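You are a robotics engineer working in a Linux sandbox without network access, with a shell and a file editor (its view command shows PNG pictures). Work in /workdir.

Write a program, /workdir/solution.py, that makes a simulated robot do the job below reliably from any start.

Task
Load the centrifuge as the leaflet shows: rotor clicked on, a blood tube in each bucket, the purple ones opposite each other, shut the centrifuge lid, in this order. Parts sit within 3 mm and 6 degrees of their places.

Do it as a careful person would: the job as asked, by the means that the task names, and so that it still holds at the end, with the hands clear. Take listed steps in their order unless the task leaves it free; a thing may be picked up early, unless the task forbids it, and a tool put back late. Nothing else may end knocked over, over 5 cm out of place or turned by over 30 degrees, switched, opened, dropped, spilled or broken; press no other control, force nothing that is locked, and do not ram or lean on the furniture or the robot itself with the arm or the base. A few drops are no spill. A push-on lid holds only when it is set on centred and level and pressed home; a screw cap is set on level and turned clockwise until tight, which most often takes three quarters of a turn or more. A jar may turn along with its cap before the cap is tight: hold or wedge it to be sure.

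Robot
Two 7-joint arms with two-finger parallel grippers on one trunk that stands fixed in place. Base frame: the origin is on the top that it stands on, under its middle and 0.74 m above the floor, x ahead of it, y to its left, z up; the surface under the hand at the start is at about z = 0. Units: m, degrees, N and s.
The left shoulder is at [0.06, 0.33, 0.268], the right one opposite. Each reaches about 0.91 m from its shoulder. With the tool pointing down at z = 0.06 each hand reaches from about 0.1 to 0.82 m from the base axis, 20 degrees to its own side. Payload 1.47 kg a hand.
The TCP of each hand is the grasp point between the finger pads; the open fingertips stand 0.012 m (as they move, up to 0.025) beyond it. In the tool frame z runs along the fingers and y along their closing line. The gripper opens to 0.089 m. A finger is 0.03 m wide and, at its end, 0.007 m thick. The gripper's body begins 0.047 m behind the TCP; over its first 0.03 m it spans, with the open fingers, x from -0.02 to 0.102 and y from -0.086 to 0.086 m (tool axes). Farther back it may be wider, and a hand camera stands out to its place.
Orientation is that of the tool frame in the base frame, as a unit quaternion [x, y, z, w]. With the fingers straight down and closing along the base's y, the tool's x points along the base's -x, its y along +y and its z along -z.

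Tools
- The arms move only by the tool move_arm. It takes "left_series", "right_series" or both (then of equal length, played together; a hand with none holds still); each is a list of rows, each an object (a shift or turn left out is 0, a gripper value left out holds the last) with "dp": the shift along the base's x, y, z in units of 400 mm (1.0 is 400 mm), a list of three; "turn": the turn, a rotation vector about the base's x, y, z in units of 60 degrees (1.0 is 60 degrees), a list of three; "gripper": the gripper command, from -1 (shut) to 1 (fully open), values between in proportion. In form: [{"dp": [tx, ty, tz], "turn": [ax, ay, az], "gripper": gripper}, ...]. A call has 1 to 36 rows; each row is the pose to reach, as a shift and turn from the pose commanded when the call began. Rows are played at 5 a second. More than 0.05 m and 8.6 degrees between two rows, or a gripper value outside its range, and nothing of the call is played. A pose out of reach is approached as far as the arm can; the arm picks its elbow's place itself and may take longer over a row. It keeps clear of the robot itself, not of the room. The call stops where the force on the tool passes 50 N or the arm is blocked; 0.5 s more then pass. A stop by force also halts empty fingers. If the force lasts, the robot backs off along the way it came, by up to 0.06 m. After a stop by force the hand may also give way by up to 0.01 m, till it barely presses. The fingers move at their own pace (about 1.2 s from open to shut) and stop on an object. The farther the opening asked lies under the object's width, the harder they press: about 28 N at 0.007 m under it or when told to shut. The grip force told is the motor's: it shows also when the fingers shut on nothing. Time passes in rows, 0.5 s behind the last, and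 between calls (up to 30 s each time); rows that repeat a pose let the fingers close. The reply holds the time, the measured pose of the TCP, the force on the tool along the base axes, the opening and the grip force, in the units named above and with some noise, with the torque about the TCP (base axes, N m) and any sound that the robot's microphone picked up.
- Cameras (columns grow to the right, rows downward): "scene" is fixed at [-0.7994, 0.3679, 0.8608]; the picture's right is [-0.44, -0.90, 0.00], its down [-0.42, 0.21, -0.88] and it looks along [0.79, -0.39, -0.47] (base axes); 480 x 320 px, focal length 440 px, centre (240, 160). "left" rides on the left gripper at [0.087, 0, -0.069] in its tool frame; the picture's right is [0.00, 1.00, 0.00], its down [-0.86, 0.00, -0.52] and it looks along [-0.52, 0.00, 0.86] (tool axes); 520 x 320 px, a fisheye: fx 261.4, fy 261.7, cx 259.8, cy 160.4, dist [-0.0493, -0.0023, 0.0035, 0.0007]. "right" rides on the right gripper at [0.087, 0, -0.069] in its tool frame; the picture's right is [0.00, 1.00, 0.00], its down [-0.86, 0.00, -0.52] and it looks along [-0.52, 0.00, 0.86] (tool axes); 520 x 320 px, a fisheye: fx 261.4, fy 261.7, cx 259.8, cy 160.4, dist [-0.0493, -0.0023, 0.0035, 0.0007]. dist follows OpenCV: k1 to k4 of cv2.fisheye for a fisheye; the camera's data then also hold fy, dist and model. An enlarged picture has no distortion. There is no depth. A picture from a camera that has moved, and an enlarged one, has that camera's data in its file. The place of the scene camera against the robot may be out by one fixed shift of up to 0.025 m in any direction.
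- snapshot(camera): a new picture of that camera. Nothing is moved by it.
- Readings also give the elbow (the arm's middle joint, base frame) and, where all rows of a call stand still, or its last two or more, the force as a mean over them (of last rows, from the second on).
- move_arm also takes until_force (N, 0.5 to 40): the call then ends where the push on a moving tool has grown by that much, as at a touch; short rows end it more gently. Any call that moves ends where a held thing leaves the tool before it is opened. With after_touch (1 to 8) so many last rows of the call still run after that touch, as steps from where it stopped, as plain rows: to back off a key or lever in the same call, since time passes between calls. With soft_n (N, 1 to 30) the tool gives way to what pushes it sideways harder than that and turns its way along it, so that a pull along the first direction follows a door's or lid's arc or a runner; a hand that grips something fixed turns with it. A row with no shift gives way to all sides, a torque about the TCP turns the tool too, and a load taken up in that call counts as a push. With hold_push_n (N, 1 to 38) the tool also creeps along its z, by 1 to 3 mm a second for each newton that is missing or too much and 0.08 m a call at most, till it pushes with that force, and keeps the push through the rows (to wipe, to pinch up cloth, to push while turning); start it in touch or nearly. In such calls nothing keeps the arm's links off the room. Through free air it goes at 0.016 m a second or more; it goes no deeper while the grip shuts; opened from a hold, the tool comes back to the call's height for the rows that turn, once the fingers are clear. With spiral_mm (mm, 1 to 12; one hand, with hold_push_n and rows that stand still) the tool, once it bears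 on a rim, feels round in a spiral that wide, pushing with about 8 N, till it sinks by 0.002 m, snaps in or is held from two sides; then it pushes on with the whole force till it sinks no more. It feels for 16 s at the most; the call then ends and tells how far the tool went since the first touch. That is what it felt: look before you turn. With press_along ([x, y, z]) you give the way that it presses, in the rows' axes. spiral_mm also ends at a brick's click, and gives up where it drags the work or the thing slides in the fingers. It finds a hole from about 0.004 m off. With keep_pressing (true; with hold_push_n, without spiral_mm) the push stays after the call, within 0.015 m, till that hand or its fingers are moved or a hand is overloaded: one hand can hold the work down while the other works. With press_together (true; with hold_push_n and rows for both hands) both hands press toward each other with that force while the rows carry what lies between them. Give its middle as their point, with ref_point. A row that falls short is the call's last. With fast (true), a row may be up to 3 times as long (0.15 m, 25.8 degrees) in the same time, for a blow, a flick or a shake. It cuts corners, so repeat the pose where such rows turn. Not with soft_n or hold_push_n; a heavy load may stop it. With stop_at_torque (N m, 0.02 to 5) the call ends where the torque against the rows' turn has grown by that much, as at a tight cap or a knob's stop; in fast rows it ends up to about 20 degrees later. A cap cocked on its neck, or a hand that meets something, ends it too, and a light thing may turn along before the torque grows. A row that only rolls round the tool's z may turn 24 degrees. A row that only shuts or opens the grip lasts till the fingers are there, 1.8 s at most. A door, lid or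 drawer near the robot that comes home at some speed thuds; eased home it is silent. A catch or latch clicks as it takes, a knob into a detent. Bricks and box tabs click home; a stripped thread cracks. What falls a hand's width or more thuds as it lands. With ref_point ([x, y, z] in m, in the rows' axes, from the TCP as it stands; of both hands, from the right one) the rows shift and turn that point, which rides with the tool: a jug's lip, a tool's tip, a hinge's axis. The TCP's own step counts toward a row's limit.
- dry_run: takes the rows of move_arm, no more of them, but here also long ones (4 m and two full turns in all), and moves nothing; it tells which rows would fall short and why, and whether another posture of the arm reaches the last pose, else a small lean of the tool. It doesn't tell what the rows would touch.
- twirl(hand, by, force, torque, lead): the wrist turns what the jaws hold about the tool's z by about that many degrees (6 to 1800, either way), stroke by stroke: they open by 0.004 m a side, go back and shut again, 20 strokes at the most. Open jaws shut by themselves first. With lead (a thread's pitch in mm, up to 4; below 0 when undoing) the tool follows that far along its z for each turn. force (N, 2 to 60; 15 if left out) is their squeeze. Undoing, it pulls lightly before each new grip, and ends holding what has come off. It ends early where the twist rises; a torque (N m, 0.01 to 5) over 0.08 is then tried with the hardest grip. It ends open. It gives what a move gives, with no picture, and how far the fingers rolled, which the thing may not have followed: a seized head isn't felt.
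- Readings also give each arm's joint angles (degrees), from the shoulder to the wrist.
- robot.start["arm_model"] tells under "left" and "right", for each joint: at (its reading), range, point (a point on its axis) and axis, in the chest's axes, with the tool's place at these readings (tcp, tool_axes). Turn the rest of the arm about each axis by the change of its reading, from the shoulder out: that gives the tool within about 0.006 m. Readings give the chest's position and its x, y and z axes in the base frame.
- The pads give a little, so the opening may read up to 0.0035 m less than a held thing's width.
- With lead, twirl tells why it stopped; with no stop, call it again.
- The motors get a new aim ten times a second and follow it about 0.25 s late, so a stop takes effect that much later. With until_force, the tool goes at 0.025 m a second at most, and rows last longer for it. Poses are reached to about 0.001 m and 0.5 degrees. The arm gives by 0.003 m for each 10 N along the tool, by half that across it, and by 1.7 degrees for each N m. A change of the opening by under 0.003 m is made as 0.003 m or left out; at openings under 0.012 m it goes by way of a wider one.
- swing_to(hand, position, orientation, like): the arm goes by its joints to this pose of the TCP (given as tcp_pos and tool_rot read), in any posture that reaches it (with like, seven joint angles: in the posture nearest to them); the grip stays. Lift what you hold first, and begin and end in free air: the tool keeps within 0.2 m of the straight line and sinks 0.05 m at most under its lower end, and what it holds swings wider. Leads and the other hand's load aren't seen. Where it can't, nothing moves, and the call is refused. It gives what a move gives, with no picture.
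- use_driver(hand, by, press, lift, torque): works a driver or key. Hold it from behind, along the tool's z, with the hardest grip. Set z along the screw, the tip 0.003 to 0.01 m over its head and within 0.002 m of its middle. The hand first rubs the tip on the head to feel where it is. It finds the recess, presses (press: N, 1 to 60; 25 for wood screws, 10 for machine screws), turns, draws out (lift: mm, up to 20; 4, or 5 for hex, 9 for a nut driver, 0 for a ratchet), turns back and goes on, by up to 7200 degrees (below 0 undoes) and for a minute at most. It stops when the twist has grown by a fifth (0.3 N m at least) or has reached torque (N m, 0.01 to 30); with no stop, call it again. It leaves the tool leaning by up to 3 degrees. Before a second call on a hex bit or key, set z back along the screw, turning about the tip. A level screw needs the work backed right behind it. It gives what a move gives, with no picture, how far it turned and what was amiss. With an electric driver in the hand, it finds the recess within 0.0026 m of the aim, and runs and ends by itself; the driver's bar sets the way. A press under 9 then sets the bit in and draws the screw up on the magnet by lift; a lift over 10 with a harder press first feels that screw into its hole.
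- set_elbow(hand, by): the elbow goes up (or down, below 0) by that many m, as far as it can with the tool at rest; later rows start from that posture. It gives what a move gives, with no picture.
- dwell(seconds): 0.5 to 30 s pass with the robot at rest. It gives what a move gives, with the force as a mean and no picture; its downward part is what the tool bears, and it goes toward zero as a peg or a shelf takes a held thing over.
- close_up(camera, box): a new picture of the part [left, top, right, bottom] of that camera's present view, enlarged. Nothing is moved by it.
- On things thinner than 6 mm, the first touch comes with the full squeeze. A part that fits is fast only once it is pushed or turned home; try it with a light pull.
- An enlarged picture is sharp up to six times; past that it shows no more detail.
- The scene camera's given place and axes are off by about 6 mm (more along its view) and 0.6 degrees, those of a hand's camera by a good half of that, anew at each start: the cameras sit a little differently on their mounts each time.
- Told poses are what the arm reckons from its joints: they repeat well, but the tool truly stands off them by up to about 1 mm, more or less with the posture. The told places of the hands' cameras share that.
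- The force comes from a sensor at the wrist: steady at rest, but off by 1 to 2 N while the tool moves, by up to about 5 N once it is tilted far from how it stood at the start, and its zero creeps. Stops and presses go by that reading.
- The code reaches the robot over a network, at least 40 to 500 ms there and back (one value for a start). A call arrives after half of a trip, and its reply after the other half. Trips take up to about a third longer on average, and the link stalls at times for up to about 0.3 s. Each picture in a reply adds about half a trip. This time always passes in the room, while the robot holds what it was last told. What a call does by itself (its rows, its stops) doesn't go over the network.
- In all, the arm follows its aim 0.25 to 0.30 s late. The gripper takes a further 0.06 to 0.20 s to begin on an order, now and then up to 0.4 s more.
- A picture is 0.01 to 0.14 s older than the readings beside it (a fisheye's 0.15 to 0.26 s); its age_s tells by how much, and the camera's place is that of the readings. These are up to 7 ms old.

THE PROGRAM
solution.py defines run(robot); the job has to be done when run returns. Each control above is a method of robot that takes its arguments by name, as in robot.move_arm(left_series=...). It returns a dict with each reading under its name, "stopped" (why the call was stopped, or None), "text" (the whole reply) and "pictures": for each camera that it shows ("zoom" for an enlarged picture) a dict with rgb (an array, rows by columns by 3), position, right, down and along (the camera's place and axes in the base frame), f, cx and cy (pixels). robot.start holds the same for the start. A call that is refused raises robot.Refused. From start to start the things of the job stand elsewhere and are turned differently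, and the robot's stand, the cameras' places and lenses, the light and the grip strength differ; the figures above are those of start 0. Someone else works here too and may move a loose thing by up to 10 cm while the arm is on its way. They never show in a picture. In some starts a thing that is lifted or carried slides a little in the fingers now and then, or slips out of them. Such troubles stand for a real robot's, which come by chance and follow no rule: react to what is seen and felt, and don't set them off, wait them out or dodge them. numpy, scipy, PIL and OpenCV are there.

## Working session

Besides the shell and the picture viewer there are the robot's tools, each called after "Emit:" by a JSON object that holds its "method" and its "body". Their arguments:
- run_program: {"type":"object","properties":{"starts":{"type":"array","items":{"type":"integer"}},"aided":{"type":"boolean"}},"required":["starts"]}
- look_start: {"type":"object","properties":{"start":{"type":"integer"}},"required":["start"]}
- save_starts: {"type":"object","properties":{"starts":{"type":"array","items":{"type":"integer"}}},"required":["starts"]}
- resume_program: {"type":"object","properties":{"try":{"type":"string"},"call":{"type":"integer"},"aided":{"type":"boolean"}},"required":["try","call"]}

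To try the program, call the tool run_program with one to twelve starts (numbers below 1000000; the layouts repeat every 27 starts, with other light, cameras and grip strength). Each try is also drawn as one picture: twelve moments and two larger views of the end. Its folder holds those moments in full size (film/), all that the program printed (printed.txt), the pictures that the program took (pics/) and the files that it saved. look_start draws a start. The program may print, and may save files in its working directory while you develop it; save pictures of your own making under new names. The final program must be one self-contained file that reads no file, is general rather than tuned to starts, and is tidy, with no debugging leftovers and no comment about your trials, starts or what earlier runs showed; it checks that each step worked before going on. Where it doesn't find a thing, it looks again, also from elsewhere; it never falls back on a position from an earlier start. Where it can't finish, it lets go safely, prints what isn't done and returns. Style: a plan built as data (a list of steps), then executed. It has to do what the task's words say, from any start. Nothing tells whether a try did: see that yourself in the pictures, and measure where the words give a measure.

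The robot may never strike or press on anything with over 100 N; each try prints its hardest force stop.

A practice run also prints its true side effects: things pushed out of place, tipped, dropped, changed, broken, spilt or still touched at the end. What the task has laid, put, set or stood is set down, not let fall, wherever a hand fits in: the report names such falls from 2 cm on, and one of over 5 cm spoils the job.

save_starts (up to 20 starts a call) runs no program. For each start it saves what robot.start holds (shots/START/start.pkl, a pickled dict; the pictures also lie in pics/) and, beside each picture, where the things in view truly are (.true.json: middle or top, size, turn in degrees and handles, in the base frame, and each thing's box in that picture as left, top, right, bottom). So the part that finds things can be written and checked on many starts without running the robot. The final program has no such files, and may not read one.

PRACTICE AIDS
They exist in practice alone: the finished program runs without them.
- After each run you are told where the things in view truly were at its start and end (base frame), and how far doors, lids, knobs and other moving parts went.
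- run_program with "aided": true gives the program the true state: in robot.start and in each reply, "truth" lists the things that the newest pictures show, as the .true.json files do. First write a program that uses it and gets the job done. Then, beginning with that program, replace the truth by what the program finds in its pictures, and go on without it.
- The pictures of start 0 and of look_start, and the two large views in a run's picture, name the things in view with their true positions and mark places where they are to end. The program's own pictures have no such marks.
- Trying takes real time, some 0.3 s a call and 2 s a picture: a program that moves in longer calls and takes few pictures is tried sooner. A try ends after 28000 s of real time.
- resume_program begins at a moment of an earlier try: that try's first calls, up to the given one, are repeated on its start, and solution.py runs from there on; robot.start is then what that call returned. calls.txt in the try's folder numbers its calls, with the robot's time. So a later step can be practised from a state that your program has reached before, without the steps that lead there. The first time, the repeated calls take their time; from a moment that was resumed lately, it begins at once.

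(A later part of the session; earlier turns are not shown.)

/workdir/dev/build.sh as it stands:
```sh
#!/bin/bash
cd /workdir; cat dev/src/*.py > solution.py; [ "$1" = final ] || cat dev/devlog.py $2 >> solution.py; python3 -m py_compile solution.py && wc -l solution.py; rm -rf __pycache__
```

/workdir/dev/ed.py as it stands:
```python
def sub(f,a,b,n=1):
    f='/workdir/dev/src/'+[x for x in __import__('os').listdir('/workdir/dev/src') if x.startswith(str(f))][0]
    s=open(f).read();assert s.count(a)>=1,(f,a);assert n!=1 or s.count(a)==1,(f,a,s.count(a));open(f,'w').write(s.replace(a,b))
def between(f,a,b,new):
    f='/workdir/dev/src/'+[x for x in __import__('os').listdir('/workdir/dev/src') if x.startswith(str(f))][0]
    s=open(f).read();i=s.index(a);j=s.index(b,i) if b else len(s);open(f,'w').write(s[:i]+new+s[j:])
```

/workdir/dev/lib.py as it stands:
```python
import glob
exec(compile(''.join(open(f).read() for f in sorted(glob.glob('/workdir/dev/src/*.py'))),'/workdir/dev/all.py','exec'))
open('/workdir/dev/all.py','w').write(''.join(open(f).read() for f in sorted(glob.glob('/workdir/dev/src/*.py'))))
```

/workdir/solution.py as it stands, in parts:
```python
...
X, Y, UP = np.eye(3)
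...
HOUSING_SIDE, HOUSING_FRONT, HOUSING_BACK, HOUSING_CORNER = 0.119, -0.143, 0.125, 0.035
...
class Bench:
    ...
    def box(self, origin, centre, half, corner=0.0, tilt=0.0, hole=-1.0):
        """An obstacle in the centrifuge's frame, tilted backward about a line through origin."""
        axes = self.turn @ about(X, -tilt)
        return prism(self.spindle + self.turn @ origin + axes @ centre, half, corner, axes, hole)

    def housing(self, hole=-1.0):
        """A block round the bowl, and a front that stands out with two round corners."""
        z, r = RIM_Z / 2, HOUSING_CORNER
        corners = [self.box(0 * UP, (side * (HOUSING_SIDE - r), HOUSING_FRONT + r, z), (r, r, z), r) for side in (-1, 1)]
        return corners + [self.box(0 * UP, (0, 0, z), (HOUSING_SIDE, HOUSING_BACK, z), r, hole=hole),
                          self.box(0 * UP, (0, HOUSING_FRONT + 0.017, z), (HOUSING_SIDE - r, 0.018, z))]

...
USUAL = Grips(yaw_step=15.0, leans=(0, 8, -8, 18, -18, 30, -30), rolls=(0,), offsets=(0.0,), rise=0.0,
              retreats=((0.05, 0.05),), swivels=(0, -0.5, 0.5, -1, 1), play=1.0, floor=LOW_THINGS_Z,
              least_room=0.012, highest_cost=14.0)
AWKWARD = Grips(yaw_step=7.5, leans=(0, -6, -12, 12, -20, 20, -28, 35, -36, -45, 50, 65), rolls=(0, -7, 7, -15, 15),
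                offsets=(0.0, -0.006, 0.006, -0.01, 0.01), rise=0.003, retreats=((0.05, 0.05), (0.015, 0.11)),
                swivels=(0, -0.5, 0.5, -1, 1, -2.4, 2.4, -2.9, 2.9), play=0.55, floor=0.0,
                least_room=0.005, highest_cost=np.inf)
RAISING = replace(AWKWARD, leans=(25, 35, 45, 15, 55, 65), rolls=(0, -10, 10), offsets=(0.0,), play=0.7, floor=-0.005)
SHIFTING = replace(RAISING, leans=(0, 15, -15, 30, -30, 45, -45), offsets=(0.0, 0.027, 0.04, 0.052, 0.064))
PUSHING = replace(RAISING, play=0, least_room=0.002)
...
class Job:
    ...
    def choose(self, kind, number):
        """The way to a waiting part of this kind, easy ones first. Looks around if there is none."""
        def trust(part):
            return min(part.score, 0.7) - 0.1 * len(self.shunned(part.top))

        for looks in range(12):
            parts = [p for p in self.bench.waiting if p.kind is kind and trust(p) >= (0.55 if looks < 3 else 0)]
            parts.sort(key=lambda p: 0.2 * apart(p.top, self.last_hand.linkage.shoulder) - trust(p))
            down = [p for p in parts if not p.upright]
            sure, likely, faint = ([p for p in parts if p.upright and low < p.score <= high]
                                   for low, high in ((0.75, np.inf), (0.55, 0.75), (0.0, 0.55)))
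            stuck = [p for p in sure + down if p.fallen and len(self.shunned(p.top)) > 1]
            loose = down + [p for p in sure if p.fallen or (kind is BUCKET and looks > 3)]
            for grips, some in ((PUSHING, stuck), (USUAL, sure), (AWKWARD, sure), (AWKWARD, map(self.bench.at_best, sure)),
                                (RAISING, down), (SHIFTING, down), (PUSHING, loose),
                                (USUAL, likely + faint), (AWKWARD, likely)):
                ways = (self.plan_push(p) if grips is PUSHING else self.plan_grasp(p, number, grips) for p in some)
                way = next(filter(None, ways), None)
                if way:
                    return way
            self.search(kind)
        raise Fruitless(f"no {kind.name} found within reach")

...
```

```bash
cd /workdir/dev; sed -n 1,284p src/3_see.py; sed -n 470,581p src/3_see.py
```

```text
# ---------------------------------------------------------------- pictures
STILL = np.zeros(3)
ON_THE_LEVEL = ((X, STILL, 0.01), (Y, STILL, 0.01))
PITCHES = (0, -5, 5, -10, 10, -16, 16, -24, 24, -34, 34, -45, 45)
GREY = 0.35              # a bucket shows less colour than this


class View:
    """A picture of a hand's camera, with that camera's corrections for mount and colour."""

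    def __init__(self, picture, fix=np.zeros(6), white=np.ones(3)):
        self.picture, self.white, self.channels = picture, white, {}
        told_axes = np.column_stack([picture[k] for k in ("right", "down", "along")])
        self.place = picture["position"] + told_axes @ fix[:3]
        self.axes = told_axes @ Rotation.from_rotvec(fix[3:]).as_matrix()
        self.tool_turn = Rotation.from_matrix(told_axes @ CAMERA_AXES.T).as_matrix()
        self.tool_place = picture["position"] - self.tool_turn @ CAMERA_PLACE
        self.focal = np.array([picture["f"], picture.get("fy", picture["f"])])
        self.centre = np.array([picture["cx"], picture["cy"]])
        self.bend = picture["dist"] if picture.get("model") == "fisheye" else None
        self.size = np.array(picture["rgb"].shape[1::-1])

    def stretch(self, angle):
        return 1 + sum(k * angle ** (2 * i + 2) for i, k in enumerate(self.bend))

    def project(self, points):
        local = (points - self.place) @ self.axes
        if self.bend is None:
            return self.centre + self.focal * local[..., :2] / np.maximum(local[..., 2:], 1e-4)
        off = np.linalg.norm(local[..., :2], axis=-1, keepdims=True) + 1e-12
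        angle = np.minimum(np.arctan2(off, local[..., 2:]), 1.6)
        return self.centre + self.focal * local[..., :2] / off * angle * self.stretch(angle)

    def on_level(self, pixels, z):
        """Where the pixels' rays meet the height z; far away for rays that do not sink."""
        flat = (pixels - self.centre) / self.focal
        if self.bend is not None:
            angle = bent = np.linalg.norm(flat, axis=-1, keepdims=True) + 1e-12
            for _ in range(6):
                angle = bent / self.stretch(angle)
            flat = flat / bent * np.tan(np.minimum(angle, 1.5))
        rays = np.concatenate([flat, np.ones_like(flat[..., :1])], -1) @ self.axes.T
        return self.place + rays * (z - self.place[2]) / np.minimum(rays[..., 2:], -1e-3)

    def shows(self, pixels):
        inside = ((pixels > 2) & (pixels < self.size - 2)).all(-1)
        if self.bend is not None:
            inside &= np.linalg.norm((pixels - self.centre) / self.focal, axis=-1) < 0.95
        return inside

    def pixel_size(self, point):
        """The length that one pixel covers at this point."""
        local = (point - self.place) @ self.axes
        return (local[2] if self.bend is None else np.linalg.norm(local)) / self.focal[0]

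    @cached_property
    def colours(self):
        return cv2.GaussianBlur(self.picture["rgb"].astype(np.float32), (0, 0), 0.7) / self.white

    def channel(self, tint):
        """An image that is high where the picture has this tint."""
        if tint not in self.channels:
            r, g, b = np.moveaxis(self.colours, -1, 0)
            make = {"light": lambda: np.log(r + g + b + 30), "dark": lambda: -np.log(r + g + b + 30),
                    "red": lambda: np.clip((r - g - np.maximum(0.6 * (g - b), b - g)) / (0.4 * r + 8), 0, 1),
                    "purple": lambda: np.clip((np.minimum(r, b) - g) / (0.2 * np.minimum(r, b) + 5), 0, 1),
                    "blue": lambda: np.clip((b - np.maximum(1.25 * r, g)) / (0.35 * b + 8), 0, 1),
                    "colour": lambda: np.ptp(self.colours, axis=-1) / (self.colours.max(-1) + 30)}
            self.channels[tint] = make[tint]().astype(np.float32)
        return self.channels[tint]

    def sample(self, tint, pixels):
        where = [pixels[..., 1] - 0.5, pixels[..., 0] - 0.5]
        return ndimage.map_coordinates(self.channel(tint), where, order=1, mode="nearest")

    def value(self, tint, points):
        return self.sample(tint, self.project(points))

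    def find_edges(self, tint, points, normals, reach, either_way=False):
        """Where the tint falls off most along each normal: pixels, and which ones are real edges."""
        pixels = self.project(points)
        steps = np.arange(-reach - 1, reach + 1.01, 0.5)
        values = self.sample(tint, pixels[:, None] + steps[:, None] * normals[:, None])
        if tint in ("dark", "light"):
            sign = 1 if tint == "light" else -1
            linear = np.exp(sign * values)
            values = sign * linear / linear.mean(1, keepdims=True)
        fall = values[:, :-4] - values[:, 4:]
        fall = np.abs(fall) if either_way else fall
        best, rows = fall.argmax(1), np.arange(len(pixels))
        inner = np.clip(best, 1, fall.shape[1] - 2)
        before, peak, after = (fall[rows, inner + k] for k in (-1, 0, 1))
        between = np.clip(0.5 * (before - after) / np.minimum(before - 2 * peak + after, -1e-6), -1, 1)
        found = pixels + (steps[inner + 2] + 0.5 * between)[:, None] * normals
        return found, (best == inner) & (peak > 0.05) & self.shows(pixels)


def circle_marks(view, centre, radius, axes=np.eye(3), count=48):
    """Points on a circle, and its outward normals in the picture."""
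    out = compass(np.arange(count) * 360.0 / count) @ axes.T
    points = centre + radius * out
    pixels = view.project(points)
    along = np.roll(pixels, -1, 0) - np.roll(pixels, 1, 0)
    normals = unit(along[:, ::-1] * [1, -1])
    outward = ((view.project(points + 1e-4 * out) - pixels) * normals).sum(1)
    return points, normals * np.sign(outward)[:, None]


def outline_marks(view, part):
    """Points on the outline of a part as this view sees it, and the outward normals there."""
    ring = compass(np.arange(0, 360, 7.5)) @ part.axes.T
    pieces = []
    for piece in part.kind.outline:
        points = np.vstack([part.at(depth) + radius * ring for depth, radius in piece])
        pixels = view.project(points)
        order = cv2.convexHull(pixels.astype(np.float32), returnPoints=False)[:, 0]
        points, pixels = points[order], pixels[order]
        sides = np.roll(pixels, -1, 0) - pixels
        normals = unit(sides[:, ::-1] * [1, -1])
        normals *= np.sign(((pixels - pixels.mean(0)) * normals).sum(1))[:, None]
        pieces.append((points, pixels, normals, np.linalg.norm(sides, axis=1)))
    spacing = max(1.5, 0.001 / view.pixel_size(part.top))
    marks, outward = [], []
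    for piece in pieces:
        points, _, normals, lengths = piece
        ends = np.cumsum(lengths)
        run = np.arange(0, ends[-1], spacing)
        side = np.searchsorted(ends, run, "right")
        share = ((ends[side] - run) / lengths[side])[:, None]
        spots = share * points[side] + (1 - share) * np.roll(points, -1, 0)[side]
        free = np.ones(len(spots), bool)
        for _, corners, walls, _ in (other for other in pieces if other is not piece):
            beyond = view.project(spots) @ walls.T - (corners * walls).sum(1)
            free &= beyond.max(1) > spacing
        marks.append(spots[free])
        outward.append(normals[side][free])
    return np.vstack(marks), np.vstack(outward)


def ring_marks(view, rotor):
    """The far half of each ring's outer edge, and the near half of the edge of its hole."""
    marks, outward = [], []
    for centre in ring_centres(rotor):
        for radius, sink, far in ((RING_OUTER, 0.0, True), (RING_INNER, 0.002, False)):
            middle = centre - sink * rotor.axes[:, 2]
            points, normals = circle_marks(view, middle, radius, rotor.axes, 24)
            facing = unit(points - middle) @ unit(middle - view.place)
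            keep = facing > -0.08 if far else facing < 0.08
            marks.append(points[keep])
            outward.append(normals[keep])
    return np.vstack(marks), np.vstack(outward)


def mouth_marks(view, bucket):
    return circle_marks(view, bucket.top, MOUTH_RADIUS, bucket.axes)


def collar_marks(view, bucket):
    """The far half of the edge of a bucket's top."""
    points, normals = circle_marks(view, bucket.top, BUCKET.width / 2, bucket.axes)
    keep = unit(points - bucket.top) @ unit(bucket.top - view.place) > -0.05
    return points[keep], normals[keep]


def glass_marks(view, tube):
    """The two long edges of a tube's glass."""
    axis = np.linspace(tube.at(0.022), tube.at(0.075), 24)
    out = np.vstack([side * unit(np.cross(axis - view.place, tube.axes[:, 2])) for side in (-1, 1)])
    points = np.tile(axis, (2, 1)) + tube.kind.girth / 2 * out
    return points, unit(view.project(points + 1e-3 * out) - view.project(points))


def edges_of(kind):
    """What marks the edges of a part, each with the tint that falls off there."""
    more = {ROTOR: [(ring_marks, "light")], BUCKET: [(mouth_marks, "dark")]}
    return [(outline_marks, kind.tint)] + more.get(kind, [])


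def behind_fingers(view, gap, points):
    """Which points the fingers hide or border on in this view."""
    hidden = np.zeros(len(points), bool)
    for side in (-1, 1):
        corners = np.array([(x, side * (gap / 2 + y), z) for x in (-0.016, 0.016)
                            for y in (-0.0012, 0.012) for z in (-0.035, fingertip(gap) + 0.001)])
        hull = cv2.convexHull(view.project(view.tool_place + corners @ view.tool_turn.T).astype(np.float32))
        hidden |= [cv2.pointPolygonTest(hull, tuple(map(float, p)), False) > 0 for p in view.project(points)]
    return hidden


def fit_part(view, part, freedoms, gap, edges, reaches=(0.004, 0.002, 0.0012, 0.0008)):
    """Move a part until its edges lie on the picture's. Gives the part and the share that fits.

    Each freedom is (shift, turn, spread): a way the part may move, about its top, and how far.
    """
    shifts = np.array([f[0] * f[2] for f in freedoms])
    turns = np.array([f[1] * f[2] for f in freedoms])
    scale = view.pixel_size(part.top)

    def moved(amounts):
        turn = Rotation.from_rotvec(np.radians(amounts @ turns)).as_matrix()
        return replace(part, top=part.top + amounts @ shifts, axes=turn @ part.axes)

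    amounts, share = np.zeros(len(freedoms)), 0.0
    for reach in reaches:
        now, batches, wanted = moved(amounts), [], 0
        for marks, tint in edges:
            points, normals = marks(view, now)
            pixels, real = view.find_edges(tint, points, normals, max(2.0, reach / scale), tint == "light")
            seen = ~behind_fingers(view, gap, points)
            wanted += seen.sum()
            batches.append([a[real & seen] for a in ((points - now.top) @ now.axes, normals, pixels)])
        local, normals, pixels = (np.vstack(b) for b in zip(*batches))
        if len(local) < 12:
            return part, 0.0
        noise = max(0.0002, 0.3 * scale, reach / 6)

        def misses(trial):
            there = moved(trial)
            off = ((view.project(there.top + local @ there.axes.T) - pixels) * normals).sum(1)
            return np.r_[off * scale / noise, 2 * trial]

        result = least_squares(misses, amounts, loss="cauchy", max_nfev=15)
        amounts = result.x
        share = (np.abs(result.fun[:len(local)]) * noise < max(0.0005, scale)).sum() / wanted
    return moved(amounts), float(share)


def best_fit(fits):
    return max(fits, key=lambda fit: fit[1], default=(None, 0.0))


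def has_tint(view, part):
    """Whether the picture shows the part's own colour where the part is thought to be."""
    points = np.linspace(part.top, part.at(part.kind.tinted_length), 7)
    if part.kind is BUCKET:
        return np.median(view.value("colour", points)) < GREY
    return np.median(view.value(part.kind.tint, points)) > 0.4


def fit_bucket(view, bucket, reach, gap):
    """The fit of an upright bucket within reach of this one, found by its black mouth."""
    steps = np.arange(-reach, reach + 1e-6, 0.0015)
    tops, ring = bucket.top + np.array(list(product(steps, steps, [0.0]))), compass(np.arange(0, 360, 20.0))
    core, funnel, face, beyond = (view.value("light", tops[:, None] + radius * ring)
                                  for radius in (0.003, 0.007, 0.0113, 0.016))
    rises = np.minimum(face - core, 0.6) + np.minimum(face - funnel, 0.4) + np.clip(beyond - face, -0.2, 0.2)
    scores = rises.mean(1) - 2 * face.std(1)
    if scores.max() < 0.4:
        return bucket, 0.0
    darkest = np.where(scores >= 0.4, scores - 0.6 * face.mean(1), -np.inf).argmax()
    edges = [(collar_marks, "dark"), (mouth_marks, "dark")]
    return fit_part(view, replace(bucket, top=tops[darkest]), ON_THE_LEVEL, gap, edges, (0.002, 0.0012, 0.0008))


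def settle_height(view, bucket, gap):
    """The bucket on the bench or in its rack, whichever fits the picture better."""
    tries = [replace(bucket, top=view.on_level(view.project(bucket.top), z)) for z in (BUCKET.rest_z, RACKED_Z)]
    return max(tries, key=lambda b: fit_part(view, b, ON_THE_LEVEL, gap, edges_of(BUCKET), (0.0012, 0.0008))[1])


def fit_upright(view, part, reach, gap):
    """The fit of an upright part of this kind and height within reach of this one."""
    kind = part.kind
    if kind is BUCKET:
        return fit_bucket(view, part, reach, gap)
    guesses = [p.top for p in spot_standing(view, kind, part.top[2]) if apart(p.top, part.top) < reach]
    away = unit(level(part.top - view.place, 0.0))
    starts = [part.top] + [top + back * away for top in guesses[:2] for back in (0, -0.005, -0.01, 0.005)]
    seen, share = best_fit(fit_part(view, replace(part, top=top), ON_THE_LEVEL, gap, edges_of(kind)[:1])
                           for top in starts)
    if kind is ROTOR and share > 0.3:
        seen, share = fit_part(view, turn_rotor(view, seen), [*ON_THE_LEVEL, (STILL, UP, 10)], gap, edges_of(kind))
    return seen, share * (apart(seen.top, part.top) < reach and has_tint(view, seen))


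def fit_lying(view, part, gap):
    """The fit of a lying part near this one. A bucket is tried with its foot at either end."""
    kind, middle = part.kind, part.kind.tinted_length / 2
    headings = heading(-part.axes[:, 2]) + np.array([0] if kind in TUBES else [0, 180])
    starts = [lying(kind, middle + shift * kind.width, part.at(middle), toward)
              for toward in headings for shift in (0, -0.27, 0.27)]
    edges = [(outline_marks, kind.tint)] + [(glass_marks, "light")] * (kind in TUBES)
    return best_fit(fit_part(view, start, [*ON_THE_LEVEL, (STILL, UP, 15)], gap, edges) for start in starts)

    middles = grid[pad:-pad, pad:-pad]
    white = np.mean([np.nan_to_num(shifted(0.115 * d)) for d in compass(np.arange(0, 360, 45.0))], 0)
    cone = np.clip(white - view.value("light", middles - 0.055 * UP), 0, 1)
    scores = rim / 0.4 * (0.5 + 0.5 * cone)
    best = np.unravel_index(scores.argmax(), scores.shape)
    return level(middles[best], 0.0), float(scores[best])


def housing_marks():
    """Points on the straight edges of the housing's top and their outward directions."""
    run = np.linspace(-0.08, 0.08, 17)
    marks = [((s * HOUSING_SIDE, t - 0.01, RIM_Z), (s, 0, 0)) for s in (-1, 1) for t in run]
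    marks += [((t, HOUSING_FRONT, RIM_Z), (0, -1, 0)) for t in run]
    return np.array([m[0] for m in marks]), np.array([m[1] for m in marks], float)


def spot_heading(views, spindle):
    """The turn of the centrifuge: white at its front and corners, dark at the hinge, a blue tab."""
    points, outward = housing_marks()
    hinge = np.array([(x, HINGE[1], HINGE[2]) for x in (-0.03, 0, 0.03)])
    tab = HINGE + about(X, -LID_OPEN) @ [0, -TAB_REACH, 0]

    def score(degrees):
        turn, total = about(UP, degrees), 0.0
        for view in views:
            inside, outside = (spindle + (points + d * outward) @ turn.T for d in (-0.007, 0.007))
            drop = np.clip(view.value("light", inside) - view.value("light", outside), -0.3, 0.3)
            total += (drop * view.shows(view.project(inside))).mean()
            at_hinge, at_front = (view.value("light", spindle + (hinge * [1, s, 1]) @ turn.T) for s in (1, -1))
            total += 0.3 * np.clip(at_front - at_hinge, -0.6, 0.6).mean()
            total += 0.2 * min(0.5, view.value("blue", (spindle + turn @ tab)[None])[0])
        return total

    return max(np.arange(-180.0, 180.0, 2.0), key=score)


def housing_white(views, spindle):
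    """The colour that a camera gives the white top of the housing, at unit brightness."""
    rim = spindle + RIM_Z * UP + 0.113 * compass(np.arange(0, 360, 5.0))
    colours = []
    for view in views:
        pixels = view.project(rim)
        u, v = pixels[view.shows(pixels)].astype(int).T
        colours.append(view.colours[v, u])
    colours = np.vstack(colours)
    white = np.median(colours[colours.sum(1) >= np.median(colours.sum(1))], 0)
    return white / white.mean()


def spot_lid(view, bench):
    """The lid's angle by where its blue tab shows, or None."""
    side = bench.turn[:, 0]

    def score(angle):
        def blue(reaches, asides):
            points = np.array([bench.tab(angle, r) + a * side for r in reaches for a in asides])
            return (view.value("blue", points) * view.shows(view.project(points))).mean()
        return blue((0.234, 0.243, 0.252), (-0.02, 0, 0.02)) - 0.5 * blue((0.22, 0.266), (-0.015, 0.015))

    best = max(np.arange(-3.0, LID_OPEN + 5, 0.5), key=score)
    return float(best) if score(best) > 0.15 else None


def fit_centrifuge(pictures, spindle, degrees):
    """Fit a camera's mount and the centrifuge's place to pictures of the empty bowl.

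    Gives the mount's correction, the spindle, the centrifuge's turn and the share that fits.
    """
    sides, outward = housing_marks()
    spreads = np.r_[np.full(3, 0.004), np.full(3, np.radians(0.5)), 0.05, 0.05, 20.0]
    origin = np.r_[np.zeros(6), spindle[:2], degrees]
    painted = [View(p) for p in pictures]
    amounts, share = np.zeros(9), 0.0

    def state(trial):
        values = origin + trial * spreads
        return [View(p, values[:6]) for p in pictures], np.r_[values[6:8], 0.0], about(UP, values[8])

    for reach in (0.014, 0.008, 0.004, 0.002, 0.0012, 0.0012):
        views, centre, turn = state(amounts)
        batches, wanted = [], 0
        for view, source in zip(views, painted):
            view.channels = source.channels
            groups = [circle_marks(view, centre + RIM_Z * UP, RIM_RADIUS, count=96)]
            for (z, radius), sign in zip(CONE, (1, -1)):
                points, normals = circle_marks(view, centre + z * UP, radius, count=64)
                keep = sign * unit((points - centre) * [1, 1, 0]) @ unit((centre - view.place) * [1, 1, 0]) > 0.45
                groups.append((points[keep], normals[keep]))
            points = centre + sides @ turn.T
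            normals = unit(view.project(points + 1e-3 * outward @ turn.T) - view.project(points))
            keep = ((points - view.place) * (outward @ turn.T)).sum(1) > 0.01
            groups.append((points[keep], -normals[keep]))
            points, normals = (np.vstack(g) for g in zip(*groups))
            scale = view.pixel_size(centre + RIM_Z * UP)
            pixels, real = view.find_edges("dark", points, normals, max(2.0, reach / scale))
            wanted += view.shows(view.project(points)).sum()
            batches.append((((points - centre) @ turn)[real], normals[real], pixels[real], scale))
        noise = max(0.00025, reach / 6)

        def misses(trial):
            views, centre, turn = state(trial)
            offs = [((view.project(centre + local @ turn.T) - pixels) * normals).sum(1) * scale / noise
                    for view, (local, normals, pixels, scale) in zip(views, batches)]
            return np.concatenate(offs + [2 * trial])

        result = least_squares(misses, amounts, loss="cauchy", max_nfev=15)
        amounts = result.x
        share = (np.abs(result.fun[:-9]) * noise < 0.0007).sum() / max(wanted, 1)
    values = origin + amounts * spreads
    return values[:6], np.r_[values[6:8], 0.0], float(values[8]), float(share)
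```

```bash
cd /workdir/dev; cat > /tmp/e.py <<'EOF'
from ed import *
sub(5,"corners = [self.box(0 * UP, (side * (HOUSING_SIDE - r), HOUSING_FRONT + r, z), (r, r, z), r) for side in (-1, 1)]",
      "corners = [self.box(0 * UP, (s * (HOUSING_SIDE - r), HOUSING_FRONT + r, z), (r, r, z), r) for s in (-1, 1)]")
sub(7,"""            for grips, some in ((PUSHING, stuck), (USUAL, sure), (AWKWARD, sure), (AWKWARD, map(self.bench.at_best, sure)),
                                (RAISING, down), (SHIFTING, down), (PUSHING, loose),
                                (USUAL, likely + faint), (AWKWARD, likely)):""",
"""            for grips, some in ((PUSHING, stuck), (USUAL, sure), (AWKWARD, sure),
                                (AWKWARD, map(self.bench.at_best, sure)), (RAISING, down), (SHIFTING, down),
                                (PUSHING, loose), (USUAL, likely + faint), (AWKWARD, likely)):""")
EOF
PYTHONPATH=. python3 /tmp/e.py; ./build.sh final; awk 'length>120' ../solution.py | wc -l; timeout 200 python3 mock.py 13 | cut -c1-200; tail -24 ../solution.py; md5sum ../solution.py
```

```text
2248 solution.py
0
13 R12 L12 R1.7 | R3.7/-18 R3.6 R1.6 R1.5 R0.8 R3.9/-18 | R0.5 R0.8 R0.5 R0.2 R0.2 R0.2 | lid r 0.8 0 0 swings 66 3021 cpu 16
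    Step("shut the lid", Job.shut_lid),
    Step("take the hands away", Job.stand_clear),
]


def carry_out(job, step, attempts=14):
    while attempts > 0:
        try:
            step.action(job, *step.arguments)
            return True
        except (Trouble, ValueError, job.robot.Refused) as trouble:
            print(f"{step.words}: {trouble}")
            attempts -= getattr(trouble, "weight", 1)
    return False


def run(robot):
    job = Job(robot)
    for index, step in enumerate(PLAN):
        if not carry_out(job, step):
            carry_out(job, PLAN[-1])
            print("Not done: " + "; ".join(later.words for later in PLAN[index:-1] or [step]))
            return
    print("The centrifuge is loaded and shut.")
edeab787f3d6c5340799a3f5c6653bce  ../solution.py
```

Emit:
{"method": "run_program", "body": {"starts": [297000,297002,297003,297005,297007,297008,297011,297012,297013,297014,297019,297022]}}

```text
start 297000: the program ran to its end; ended at 587 s after 314 calls; force stops 0; side effects: none; picture: runs/039_start297000/film.png
truly, at the start (base frame, m): bucket middle [0.063, 0.078, 0.032], turned 139.0 degrees; bucket middle [0.136, 0.089, 0.032], turned -120.0 degrees; bucket middle [0.209, -0.292, 0.032], turned -17.0 degrees; bucket middle [0.002, -0.148, 0.032], turned -55.0 degrees; bucket middle [0.353, 0.135, 0.032], turned -111.0 degrees; bucket middle [0.359, 0.05, 0.032], turned -50.0 degrees; blood tube middle [0.265, 0.015, 0.048], turned -101.0 degrees; blood tube middle [0.196, 0.011, 0.048], turned -76.0 degrees; blood tube middle [0.272, -0.054, 0.048], turned -51.0 degrees; blood tube middle [0.303, -0.018, 0.048], turned -26.0 degrees; blood tube middle [0.234, -0.022, 0.048], turned -1.0 degrees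; blood tube middle [0.228, 0.047, 0.048], turned 24.0 degrees; rotor middle [0.48, -0.423, 0.028], turned -73.0 degrees; centrifuge lid middle [0.493, -0.073, 0.246], turned to 100.0 degrees (shut 0.0, open 100.0)
truly, at the end (base frame, m): bucket middle [0.42, -0.214, 0.086], turned 30.0 degrees; bucket middle [0.398, -0.134, 0.086], turned 176.0 degrees; rotor middle [0.385, -0.18, 0.108], turned -45.0 degrees; centrifuge lid middle [0.382, -0.184, 0.141], turned to -0.0 degrees (shut 0.0, open 100.0); centrifuge middle [0.378, -0.187, 0.067], turned -45.0 degrees; bucket rack middle [0.148, -0.071, 0.02], turned -45.0 degrees; tube rack middle [0.25, -0.004, 0.023], turned -40.0 degrees
truly, parts that move: centrifuge lid turns from 0 (shut) to 100 (open) degrees: 100 at the start, 0 to 100 on the way, -0 at the end
The centrifuge is loaded and shut.

start 297002: the program ran to its end; ended at 542 s after 335 calls; force stops 0; side effects: none; picture: runs/039_start297002/film.png
truly, at the start (base frame, m): bucket middle [0.086, -0.16, 0.032], turned -76.0 degrees; bucket middle [0.157, -0.195, 0.032], turned 60.0 degrees; bucket middle [0.202, -0.303, 0.032], turned 26.0 degrees; bucket middle [0.008, -0.186, 0.032], turned 129.0 degrees; bucket middle [0.015, -0.1, 0.032], turned 148.0 degrees; bucket middle [0.228, -0.359, 0.032], turned 27.0 degrees; blood tube middle [0.342, 0.108, 0.048], turned -77.0 degrees; blood tube middle [0.28, 0.077, 0.048], turned -52.0 degrees; blood tube middle [0.376, 0.048, 0.048], turned -27.0 degrees; blood tube middle [0.39, 0.093, 0.048], turned -2.0 degrees; blood tube middle [0.328, 0.062, 0.048], turned 23.0 degrees; blood tube middle [0.295, 0.123, 0.048], turned 48.0 degrees; rotor middle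 [0.486, -0.42, 0.028], turned 116.0 degrees; centrifuge lid middle [0.493, -0.073, 0.246], turned to 100.0 degrees (shut 0.0, open 100.0)
truly, at the end (base frame, m): blood tube middle [0.351, -0.146, 0.108], turned -17.0 degrees; centrifuge lid middle [0.382, -0.184, 0.141], turned to -0.0 degrees (shut 0.0, open 100.0); centrifuge middle [0.378, -0.187, 0.067], turned -45.0 degrees; bucket rack middle [0.148, -0.071, 0.02], turned -45.0 degrees
truly, parts that move: centrifuge lid turns from 0 (shut) to 100 (open) degrees: 100 at the start, 0 to 100 on the way, -0 at the end
click the rotor on: the fingers missed the rotor
The centrifuge is loaded and shut.

start 297003: the program ran to its end; ended at 629 s after 326 calls; force stops 0; side effects: none; picture: runs/039_start297003/film.png
truly, at the start (base frame, m): bucket middle [0.158, -0.157, 0.032], turned -25.0 degrees; bucket middle [0.054, 0.118, 0.032], turned -23.0 degrees; bucket middle [0.196, -0.264, 0.032], turned 76.0 degrees; bucket middle [0.202, -0.114, 0.032], turned 49.0 degrees; bucket middle [0.036, -0.089, 0.032], turned 49.0 degrees; bucket middle [0.313, -0.403, 0.032], turned -170.0 degrees; blood tube middle [0.347, 0.104, 0.048], turned -93.0 degrees; blood tube middle [0.279, 0.091, 0.048], turned -68.0 degrees; blood tube middle [0.362, 0.036, 0.048], turned -43.0 degrees; blood tube middle [0.389, 0.076, 0.048], turned -18.0 degrees; blood tube middle [0.321, 0.064, 0.048], turned 7.0 degrees; blood tube middle [0.305, 0.131, 0.048], turned 32.0 degrees; rotor middle [0.502, -0.427, 0.028], turned -106.0 degrees; centrifuge lid middle [0.493, -0.073, 0.246], turned to 100.0 degrees (shut 0.0, open 100.0)
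truly, at the end (base frame, m): bucket middle [0.432, -0.168, 0.086], turned 95.0 degrees; bucket middle [0.42, -0.214, 0.086], turned -30.0 degrees; bucket middle [0.352, -0.146, 0.086], turned -87.0 degrees; bucket middle [0.398, -0.134, 0.086], turned 33.0 degrees; bucket middle [0.339, -0.193, 0.086], turned -4.0 degrees; rotor middle [0.385, -0.18, 0.108], turned -45.0 degrees; centrifuge lid middle [0.382, -0.184, 0.141], turned to -0.0 degrees (shut 0.0, open 100.0); centrifuge middle [0.378, -0.187, 0.067], turned -45.0 degrees; bucket rack middle [0.183, -0.027, 0.02], turned -65.0 degrees
truly, parts that move: centrifuge lid turns from 0 (shut) to 100 (open) degrees: 100 at the start, -0 to 100 on the way, -0 at the end
The centrifuge is loaded and shut.

start 297005: the program ran to its end; ended at 509 s after 345 calls; force stops 0; side effects: none; picture: runs/039_start297005/film.png
truly, at the start (base frame, m): bucket middle [0.203, -0.295, 0.032], turned 90.0 degrees; bucket middle [0.458, 0.047, 0.032], turned -106.0 degrees; bucket middle [0.086, 0.098, 0.032], turned -91.0 degrees; bucket middle [0.349, 0.173, 0.032], turned 37.0 degrees; bucket middle [0.088, -0.141, 0.032], turned 49.0 degrees; bucket middle [0.037, -0.1, 0.032], turned -55.0 degrees; blood tube middle [0.233, 0.067, 0.048], turned -102.0 degrees; blood tube middle [0.163, 0.065, 0.048], turned -77.0 degrees; blood tube middle [0.237, -0.003, 0.048], turned -52.0 degrees; blood tube middle [0.27, 0.033, 0.048], turned -27.0 degrees; blood tube middle [0.2, 0.031, 0.048], turned -2.0 degrees; blood tube middle [0.196, 0.1, 0.048], turned 23.0 degrees; rotor middle [0.544, -0.402, 0.028], turned 117.0 degrees; centrifuge lid middle [0.493, -0.073, 0.246], turned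 to 100.0 degrees (shut 0.0, open 100.0)
truly, at the end (base frame, m): bucket middle [0.398, -0.135, 0.086], turned -104.0 degrees; bucket middle [0.352, -0.146, 0.086], turned -26.0 degrees; blood tube middle [0.353, -0.146, 0.108], turned -28.0 degrees; centrifuge lid middle [0.382, -0.183, 0.141], turned to -0.0 degrees (shut 0.0, open 100.0); centrifuge middle [0.378, -0.187, 0.067], turned -45.0 degrees; bucket rack middle [0.148, -0.071, 0.02], turned -45.0 degrees; tube rack middle [0.216, 0.049, 0.023], turned -43.0 degrees
truly, parts that move: centrifuge lid turns from 0 (shut) to 100 (open) degrees: 100 at the start, -0 to 100 on the way, -0 at the end
click the rotor on: the rotor slipped out of the fingers
The centrifuge is loaded and shut.

start 297007: the program ran to its end; ended at 1397 s after 658 calls; force stops 0; side effects: none; picture: runs/039_start297007/film.png
truly, at the start (base frame, m): bucket middle [0.042, -0.2, 0.032], turned 55.0 degrees; bucket middle [0.083, -0.169, 0.032], turned 87.0 degrees; bucket middle [0.211, -0.134, 0.032], turned 57.0 degrees; bucket middle [0.383, 0.15, 0.032], turned 173.0 degrees; bucket middle [0.429, 0.041, 0.032], turned 98.0 degrees; bucket middle [0.126, 0.11, 0.032], turned -157.0 degrees; blood tube middle [0.258, 0.024, 0.048], turned -100.0 degrees; blood tube middle [0.188, 0.02, 0.048], turned -75.0 degrees; blood tube middle [0.264, -0.045, 0.048], turned -50.0 degrees; blood tube middle [0.296, -0.008, 0.048], turned -25.0 degrees; blood tube middle [0.226, -0.012, 0.048], turned 0.0 degrees; blood tube middle [0.219, 0.057, 0.048], turned 25.0 degrees; rotor middle [0.483, -0.457, 0.028], turned -46.0 degrees; centrifuge lid middle [0.493, -0.073, 0.246], turned to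 100.0 degrees (shut 0.0, open 100.0)
truly, at the end (base frame, m): bucket middle [0.418, -0.215, 0.086], turned 114.0 degrees; bucket middle [0.432, -0.169, 0.086], turned -77.0 degrees; bucket middle [0.352, -0.145, 0.086], turned 89.0 degrees; bucket middle [0.322, 0.01, 0.012], turned -129.0 degrees; bucket middle [0.399, -0.135, 0.086], turned 142.0 degrees; blood tube middle [0.258, 0.024, 0.048], turned -100.0 degrees; blood tube middle [0.188, 0.02, 0.048], turned -75.0 degrees; blood tube middle [0.264, -0.045, 0.048], turned -50.0 degrees; blood tube middle [0.296, -0.008, 0.048], turned -25.0 degrees; blood tube middle [0.226, -0.012, 0.048], turned 0.0 degrees; blood tube middle [0.219, 0.057, 0.048], turned 25.0 degrees; rotor middle [0.385, -0.18, 0.108], turned 14.0 degrees; centrifuge lid middle [0.493, -0.073, 0.246], turned to 100.0 degrees (shut 0.0, open 100.0); tube rack middle [0.242, 0.006, 0.023], turned -40.0 degrees
truly, parts that move: centrifuge lid turns from 0 (shut) to 100 (open) degrees: 100 at the start, 100 to 100 on the way, 100 at the end
click the rotor on: the fingers missed the rotor
hang a bucket in ring 5: the bucket slipped out of the fingers
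hang a bucket in ring 5: the bucket slipped out of the fingers
hang a bucket in ring 5: no bucket could be taken where it seemed to be
hang a bucket in ring 5: no bucket found within reach
hang a bucket in ring 5: no bucket found within reach
hang a bucket in ring 5: no free way for the right arm
hang a bucket in ring 5: no bucket found within reach
Not done: hang a bucket in ring 5; hang a bucket in ring 6; put a red tube in bucket 2; put a red tube in bucket 3; put a red tube in bucket 5; put a red tube in bucket 6; put a purple tube in bucket 1; put a purple tube in bucket 4; shut the lid

start 297008: the program ran to its end; ended at 583 s after 320 calls; force stops 0; side effects: none; picture: runs/039_start297008/film.png
truly, at the start (base frame, m): bucket middle [0.074, -0.137, 0.032], turned 156.0 degrees; bucket middle [0.42, 0.085, 0.032], turned 161.0 degrees; bucket middle [0.0, -0.129, 0.032], turned -174.0 degrees; bucket middle [0.076, 0.104, 0.032], turned -64.0 degrees; bucket middle [0.147, 0.145, 0.032], turned -171.0 degrees; bucket middle [0.185, -0.245, 0.032], turned 132.0 degrees; blood tube middle [0.269, 0.047, 0.048], turned -114.0 degrees; blood tube middle [0.201, 0.058, 0.048], turned -89.0 degrees; blood tube middle [0.261, -0.022, 0.048], turned -64.0 degrees; blood tube middle [0.299, 0.007, 0.048], turned -39.0 degrees; blood tube middle [0.231, 0.018, 0.048], turned -14.0 degrees; blood tube middle [0.24, 0.087, 0.048], turned 11.0 degrees; rotor middle [0.544, -0.474, 0.028], turned -53.0 degrees; centrifuge lid middle [0.493, -0.073, 0.246], turned to 100.0 degrees (shut 0.0, open 100.0)
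truly, at the end (base frame, m): bucket middle [0.373, -0.227, 0.086], turned 82.0 degrees; bucket middle [0.351, -0.146, 0.086], turned -51.0 degrees; bucket middle [0.339, -0.192, 0.086], turned -108.0 degrees; blood tube middle [0.352, -0.146, 0.108], turned -129.0 degrees; blood tube middle [0.373, -0.227, 0.108], turned -134.0 degrees; blood tube middle [0.399, -0.134, 0.108], turned -109.0 degrees; blood tube middle [0.42, -0.215, 0.108], turned -63.0 degrees; blood tube middle [0.339, -0.192, 0.108], turned -44.0 degrees; blood tube middle [0.432, -0.168, 0.108], turned 176.0 degrees; rotor middle [0.385, -0.18, 0.108], turned -45.0 degrees; centrifuge lid middle [0.382, -0.184, 0.141], turned to -0.0 degrees (shut 0.0, open 100.0); centrifuge middle [0.378, -0.187, 0.067], turned -45.0 degrees; bucket rack middle [0.148, -0.071, 0.02], turned -45.0 degrees; tube rack middle [0.25, 0.032, 0.023], turned -54.0 degrees
truly, parts that move: centrifuge lid turns from 0 (shut) to 100 (open) degrees: 100 at the start, -0 to 100 on the way, -0 at the end
The centrifuge is loaded and shut.

start 297011: the program ran to its end; ended at 563 s after 333 calls; force stops 0; side effects: none; picture: runs/039_start297011/film.png
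truly, at the start (base frame, m): bucket middle [0.284, -0.028, 0.032], turned 175.0 degrees; bucket middle [0.282, 0.063, 0.032], turned -126.0 degrees; bucket middle [0.328, 0.031, 0.032], turned 134.0 degrees; bucket middle [0.406, 0.086, 0.032], turned 136.0 degrees; bucket middle [0.157, -0.007, 0.032], turned 62.0 degrees; bucket middle [0.555, 0.264, 0.032], turned 90.0 degrees; blood tube middle [0.119, 0.179, 0.048], turned -15.0 degrees; blood tube middle [0.117, 0.109, 0.048], turned 10.0 degrees; blood tube middle [0.188, 0.179, 0.048], turned 35.0 degrees; blood tube middle [0.155, 0.214, 0.048], turned 60.0 degrees; blood tube middle [0.153, 0.144, 0.048], turned 85.0 degrees; blood tube middle [0.083, 0.144, 0.048], turned 110.0 degrees; rotor middle [0.586, 0.469, 0.028], turned 138.0 degrees; centrifuge lid middle [0.214, 0.422, 0.246], turned to 100.0 degrees (shut 0.0, open 100.0)
truly, at the end (base frame, m): bucket middle [0.288, 0.281, 0.086], turned -50.0 degrees; bucket middle [0.356, 0.349, 0.086], turned -63.0 degrees; bucket middle [0.276, 0.327, 0.086], turned 178.0 degrees; bucket middle [0.31, 0.361, 0.086], turned 150.0 degrees; bucket middle [0.369, 0.303, 0.086], turned 135.0 degrees; blood tube middle [0.356, 0.349, 0.108], turned -106.0 degrees; blood tube middle [0.31, 0.361, 0.108], turned -96.0 degrees; blood tube middle [0.289, 0.281, 0.108], turned 14.0 degrees; blood tube middle [0.335, 0.269, 0.108], turned 55.0 degrees; blood tube middle [0.276, 0.327, 0.108], turned -176.0 degrees; rotor middle [0.322, 0.315, 0.108], turned 165.0 degrees; centrifuge lid middle [0.325, 0.312, 0.141], turned to -0.0 degrees (shut 0.0, open 100.0); centrifuge middle [0.329, 0.308, 0.067], turned 45.0 degrees; bucket rack middle [0.212, 0.078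, 0.02], turned 45.0 degrees; tube rack middle [0.136, 0.161, 0.023], turned 44.0 degrees
truly, parts that move: centrifuge lid turns from 0 (shut) to 100 (open) degrees: 100 at the start, -0 to 100 on the way, -0 at the end
The centrifuge is loaded and shut.

start 297012: the program ran to its end; ended at 464 s after 320 calls; force stops 0; side effects: none; picture: runs/039_start297012/film.png
truly, at the start (base frame, m): bucket middle [0.331, 0.045, 0.032], turned -74.0 degrees; bucket middle [0.289, 0.002, 0.032], turned -39.0 degrees; bucket middle [0.217, -0.075, 0.032], turned -80.0 degrees; bucket middle [0.045, 0.217, 0.032], turned -133.0 degrees; bucket middle [0.415, 0.125, 0.032], turned -44.0 degrees; bucket middle [0.143, -0.042, 0.032], turned 56.0 degrees; blood tube middle [0.101, 0.165, 0.048], turned -6.0 degrees; blood tube middle [0.111, 0.096, 0.048], turned 19.0 degrees; blood tube middle [0.169, 0.177, 0.048], turned 44.0 degrees; blood tube middle [0.13, 0.205, 0.048], turned 69.0 degrees; blood tube middle [0.14, 0.137, 0.048], turned 94.0 degrees; blood tube middle [0.072, 0.124, 0.048], turned 119.0 degrees; rotor middle [0.555, 0.441, 0.028], turned 166.0 degrees; centrifuge lid middle [0.214, 0.422, 0.246], turned to 100.0 degrees (shut 0.0, open 100.0)
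truly, at the end (base frame, m): bucket middle [0.334, 0.269, 0.086], turned 1.0 degrees; bucket middle [0.276, 0.327, 0.086], turned 6.0 degrees; bucket middle [0.288, 0.28, 0.086], turned 55.0 degrees; bucket middle [0.355, 0.348, 0.086], turned -26.0 degrees; bucket middle [0.367, 0.303, 0.086], turned -11.0 degrees; bucket middle [0.309, 0.361, 0.086], turned 87.0 degrees; blood tube middle [0.355, 0.348, 0.108], turned -81.0 degrees; blood tube middle [0.309, 0.361, 0.108], turned -11.0 degrees; blood tube middle [0.289, 0.28, 0.108], turned 54.0 degrees; blood tube middle [0.335, 0.269, 0.108], turned 64.0 degrees; blood tube middle [0.275, 0.327, 0.108], turned 44.0 degrees; rotor middle [0.322, 0.315, 0.108], turned 165.0 degrees; centrifuge lid middle [0.325, 0.311, 0.141], turned to -0.0 degrees (shut 0.0, open 100.0); centrifuge middle [0.329, 0.308, 0.067], turned 45.0 degrees; bucket rack middle [0.212, 0.078, 0.02], turned 45.0 degrees; tube rack middle [0.12, 0.149, 0.023], turned 54.0 degrees
truly, parts that move: centrifuge lid turns from 0 (shut) to 100 (open) degrees: 100 at the start, -0 to 100 on the way, -0 at the end
The centrifuge is loaded and shut.

start 297013: the program ran to its end; ended at 501 s after 302 calls; force stops 0; side effects: none; picture: runs/039_start297013/film.png
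truly, at the start (base frame, m): bucket middle [0.133, 0.145, 0.032], turned 154.0 degrees; bucket middle [0.093, -0.2, 0.032], turned 70.0 degrees; bucket middle [0.048, -0.115, 0.032], turned 97.0 degrees; bucket middle [0.077, 0.077, 0.032], turned 58.0 degrees; bucket middle [0.294, -0.391, 0.032], turned 75.0 degrees; bucket middle [0.385, 0.081, 0.032], turned 52.0 degrees; blood tube middle [0.238, 0.064, 0.048], turned -103.0 degrees; blood tube middle [0.169, 0.063, 0.048], turned -78.0 degrees; blood tube middle [0.242, -0.006, 0.048], turned -53.0 degrees; blood tube middle [0.275, 0.03, 0.048], turned -28.0 degrees; blood tube middle [0.206, 0.029, 0.048], turned -3.0 degrees; blood tube middle [0.202, 0.098, 0.048], turned 22.0 degrees; rotor middle [0.509, -0.38, 0.028], turned -113.0 degrees; centrifuge lid middle [0.493, -0.073, 0.246], turned to 100.0 degrees (shut 0.0, open 100.0)
truly, at the end (base frame, m): bucket middle [0.339, -0.192, 0.086], turned -144.0 degrees; bucket middle [0.419, -0.214, 0.086], turned 143.0 degrees; bucket middle [0.431, -0.167, 0.086], turned 126.0 degrees; bucket middle [0.351, -0.146, 0.086], turned -48.0 degrees; bucket middle [0.398, -0.134, 0.086], turned 74.0 degrees; bucket middle [0.373, -0.226, 0.086], turned 36.0 degrees; blood tube middle [0.352, -0.146, 0.108], turned -133.0 degrees; blood tube middle [0.339, -0.192, 0.108], turned -123.0 degrees; blood tube middle [0.432, -0.167, 0.108], turned 97.0 degrees; blood tube middle [0.42, -0.214, 0.108], turned -13.0 degrees; blood tube middle [0.397, -0.134, 0.108], turned -168.0 degrees; blood tube middle [0.373, -0.226, 0.108], turned -23.0 degrees; rotor middle [0.385, -0.18, 0.108], turned -45.0 degrees; centrifuge lid middle [0.382, -0.184, 0.141], turned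 to -0.0 degrees (shut 0.0, open 100.0); centrifuge middle [0.378, -0.187, 0.067], turned -45.0 degrees; bucket rack middle [0.148, -0.071, 0.02], turned -45.0 degrees
truly, parts that move: centrifuge lid turns from 0 (shut) to 100 (open) degrees: 100 at the start, 0 to 100 on the way, -0 at the end
The centrifuge is loaded and shut.

start 297014: the program ran to its end; ended at 503 s after 340 calls; force stops 0; side effects: none; picture: runs/039_start297014/film.png
truly, at the start (base frame, m): bucket middle [0.004, -0.167, 0.032], turned 12.0 degrees; bucket middle [0.197, -0.264, 0.032], turned 139.0 degrees; bucket middle [0.029, -0.086, 0.032], turned 178.0 degrees; bucket middle [0.071, 0.094, 0.032], turned 61.0 degrees; bucket middle [0.442, 0.114, 0.032], turned -10.0 degrees; bucket middle [0.092, -0.195, 0.032], turned 60.0 degrees; blood tube middle [0.27, 0.03, 0.048], turned -96.0 degrees; blood tube middle [0.201, 0.021, 0.048], turned -71.0 degrees; blood tube middle [0.282, -0.038, 0.048], turned -46.0 degrees; blood tube middle [0.31, 0.001, 0.048], turned -21.0 degrees; blood tube middle [0.242, -0.009, 0.048], turned 4.0 degrees; blood tube middle [0.229, 0.059, 0.048], turned 29.0 degrees; rotor middle [0.45, -0.449, 0.028], turned 113.0 degrees; centrifuge lid middle [0.493, -0.073, 0.246], turned to 100.0 degrees (shut 0.0, open 100.0)
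truly, at the end (base frame, m): bucket middle [0.372, -0.226, 0.086], turned -39.0 degrees; blood tube middle [0.352, -0.146, 0.108], turned -125.0 degrees; blood tube middle [0.339, -0.192, 0.108], turned -101.0 degrees; blood tube middle [0.399, -0.134, 0.108], turned -61.0 degrees; blood tube middle [0.42, -0.214, 0.108], turned -21.0 degrees; blood tube middle [0.433, -0.167, 0.108], turned -26.0 degrees; blood tube middle [0.373, -0.227, 0.108], turned -1.0 degrees; centrifuge lid middle [0.382, -0.184, 0.141], turned to -0.0 degrees (shut 0.0, open 100.0); centrifuge middle [0.378, -0.187, 0.067], turned -45.0 degrees; bucket rack middle [0.148, -0.071, 0.02], turned -45.0 degrees; tube rack middle [0.256, 0.01, 0.023], turned -36.0 degrees
truly, parts that move: centrifuge lid turns from 0 (shut) to 100 (open) degrees: 100 at the start, -0 to 100 on the way, -0 at the end
The centrifuge is loaded and shut.

start 297019: the program ran to its end; ended at 2151 s after 999 calls; force stops 0; side effects: none; picture: runs/039_start297019/film.png
truly, at the start (base frame, m): bucket middle [0.13, -0.18, 0.032], turned 144.0 degrees; bucket middle [0.214, -0.33, 0.032], turned -146.0 degrees; bucket middle [0.36, 0.208, 0.032], turned -124.0 degrees; bucket middle [0.025, -0.137, 0.032], turned -160.0 degrees; bucket middle [0.407, 0.035, 0.032], turned 14.0 degrees; bucket middle [0.106, 0.071, 0.032], turned 166.0 degrees; blood tube middle [0.255, 0.064, 0.048], turned -101.0 degrees; blood tube middle [0.185, 0.06, 0.048], turned -76.0 degrees; blood tube middle [0.261, -0.005, 0.048], turned -51.0 degrees; blood tube middle [0.292, 0.031, 0.048], turned -26.0 degrees; blood tube middle [0.223, 0.027, 0.048], turned -1.0 degrees; blood tube middle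 [0.217, 0.096, 0.048], turned 24.0 degrees; rotor middle [0.481, -0.42, 0.028], turned 128.0 degrees; centrifuge lid middle [0.493, -0.073, 0.246], turned to 100.0 degrees (shut 0.0, open 100.0)
truly, at the end (base frame, m): bucket middle [0.22, -0.274, 0.012], turned -46.0 degrees; bucket middle [0.419, -0.214, 0.086], turned 125.0 degrees; bucket middle [0.351, -0.146, 0.086], turned 57.0 degrees; bucket middle [0.398, -0.134, 0.086], turned 50.0 degrees; bucket middle [0.338, -0.193, 0.086], turned 163.0 degrees; bucket middle [0.432, -0.167, 0.086], turned -26.0 degrees; blood tube middle [0.255, 0.064, 0.048], turned -101.0 degrees; blood tube middle [0.185, 0.06, 0.048], turned -76.0 degrees; blood tube middle [0.261, -0.005, 0.048], turned -51.0 degrees; blood tube middle [0.292, 0.031, 0.048], turned -26.0 degrees; blood tube middle [0.223, 0.027, 0.048], turned -1.0 degrees; blood tube middle [0.217, 0.096, 0.048], turned 24.0 degrees; rotor middle [0.385, -0.18, 0.108], turned -164.0 degrees; centrifuge lid middle [0.493, -0.073, 0.246], turned to 100.0 degrees (shut 0.0, open 100.0); centrifuge middle [0.378, -0.187, 0.067], turned -45.0 degrees; bucket rack middle [0.149, -0.07, 0.02], turned -44.0 degrees
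truly, parts that move: centrifuge lid turns from 0 (shut) to 100 (open) degrees: 100 at the start, 100 to 100 on the way, 100 at the end
hang a bucket in ring 3: the bucket slipped out of the fingers
hang a bucket in ring 4: the bucket slipped out of the fingers
hang a bucket in ring 6: the fingers missed the bucket
hang a bucket in ring 6: no bucket could be taken where it seemed to be
hang a bucket in ring 6: no bucket could be taken where it seemed to be
hang a bucket in ring 6: no bucket could be taken where it seemed to be
hang a bucket in ring 6: no bucket could be taken where it seemed to be
hang a bucket in ring 6: no bucket could be taken where it seemed to be
Not done: hang a bucket in ring 6; put a red tube in bucket 2; put a red tube in bucket 3; put a red tube in bucket 5; put a red tube in bucket 6; put a purple tube in bucket 1; put a purple tube in bucket 4; shut the lid

start 297022: the simulator could not run this start; take another
```

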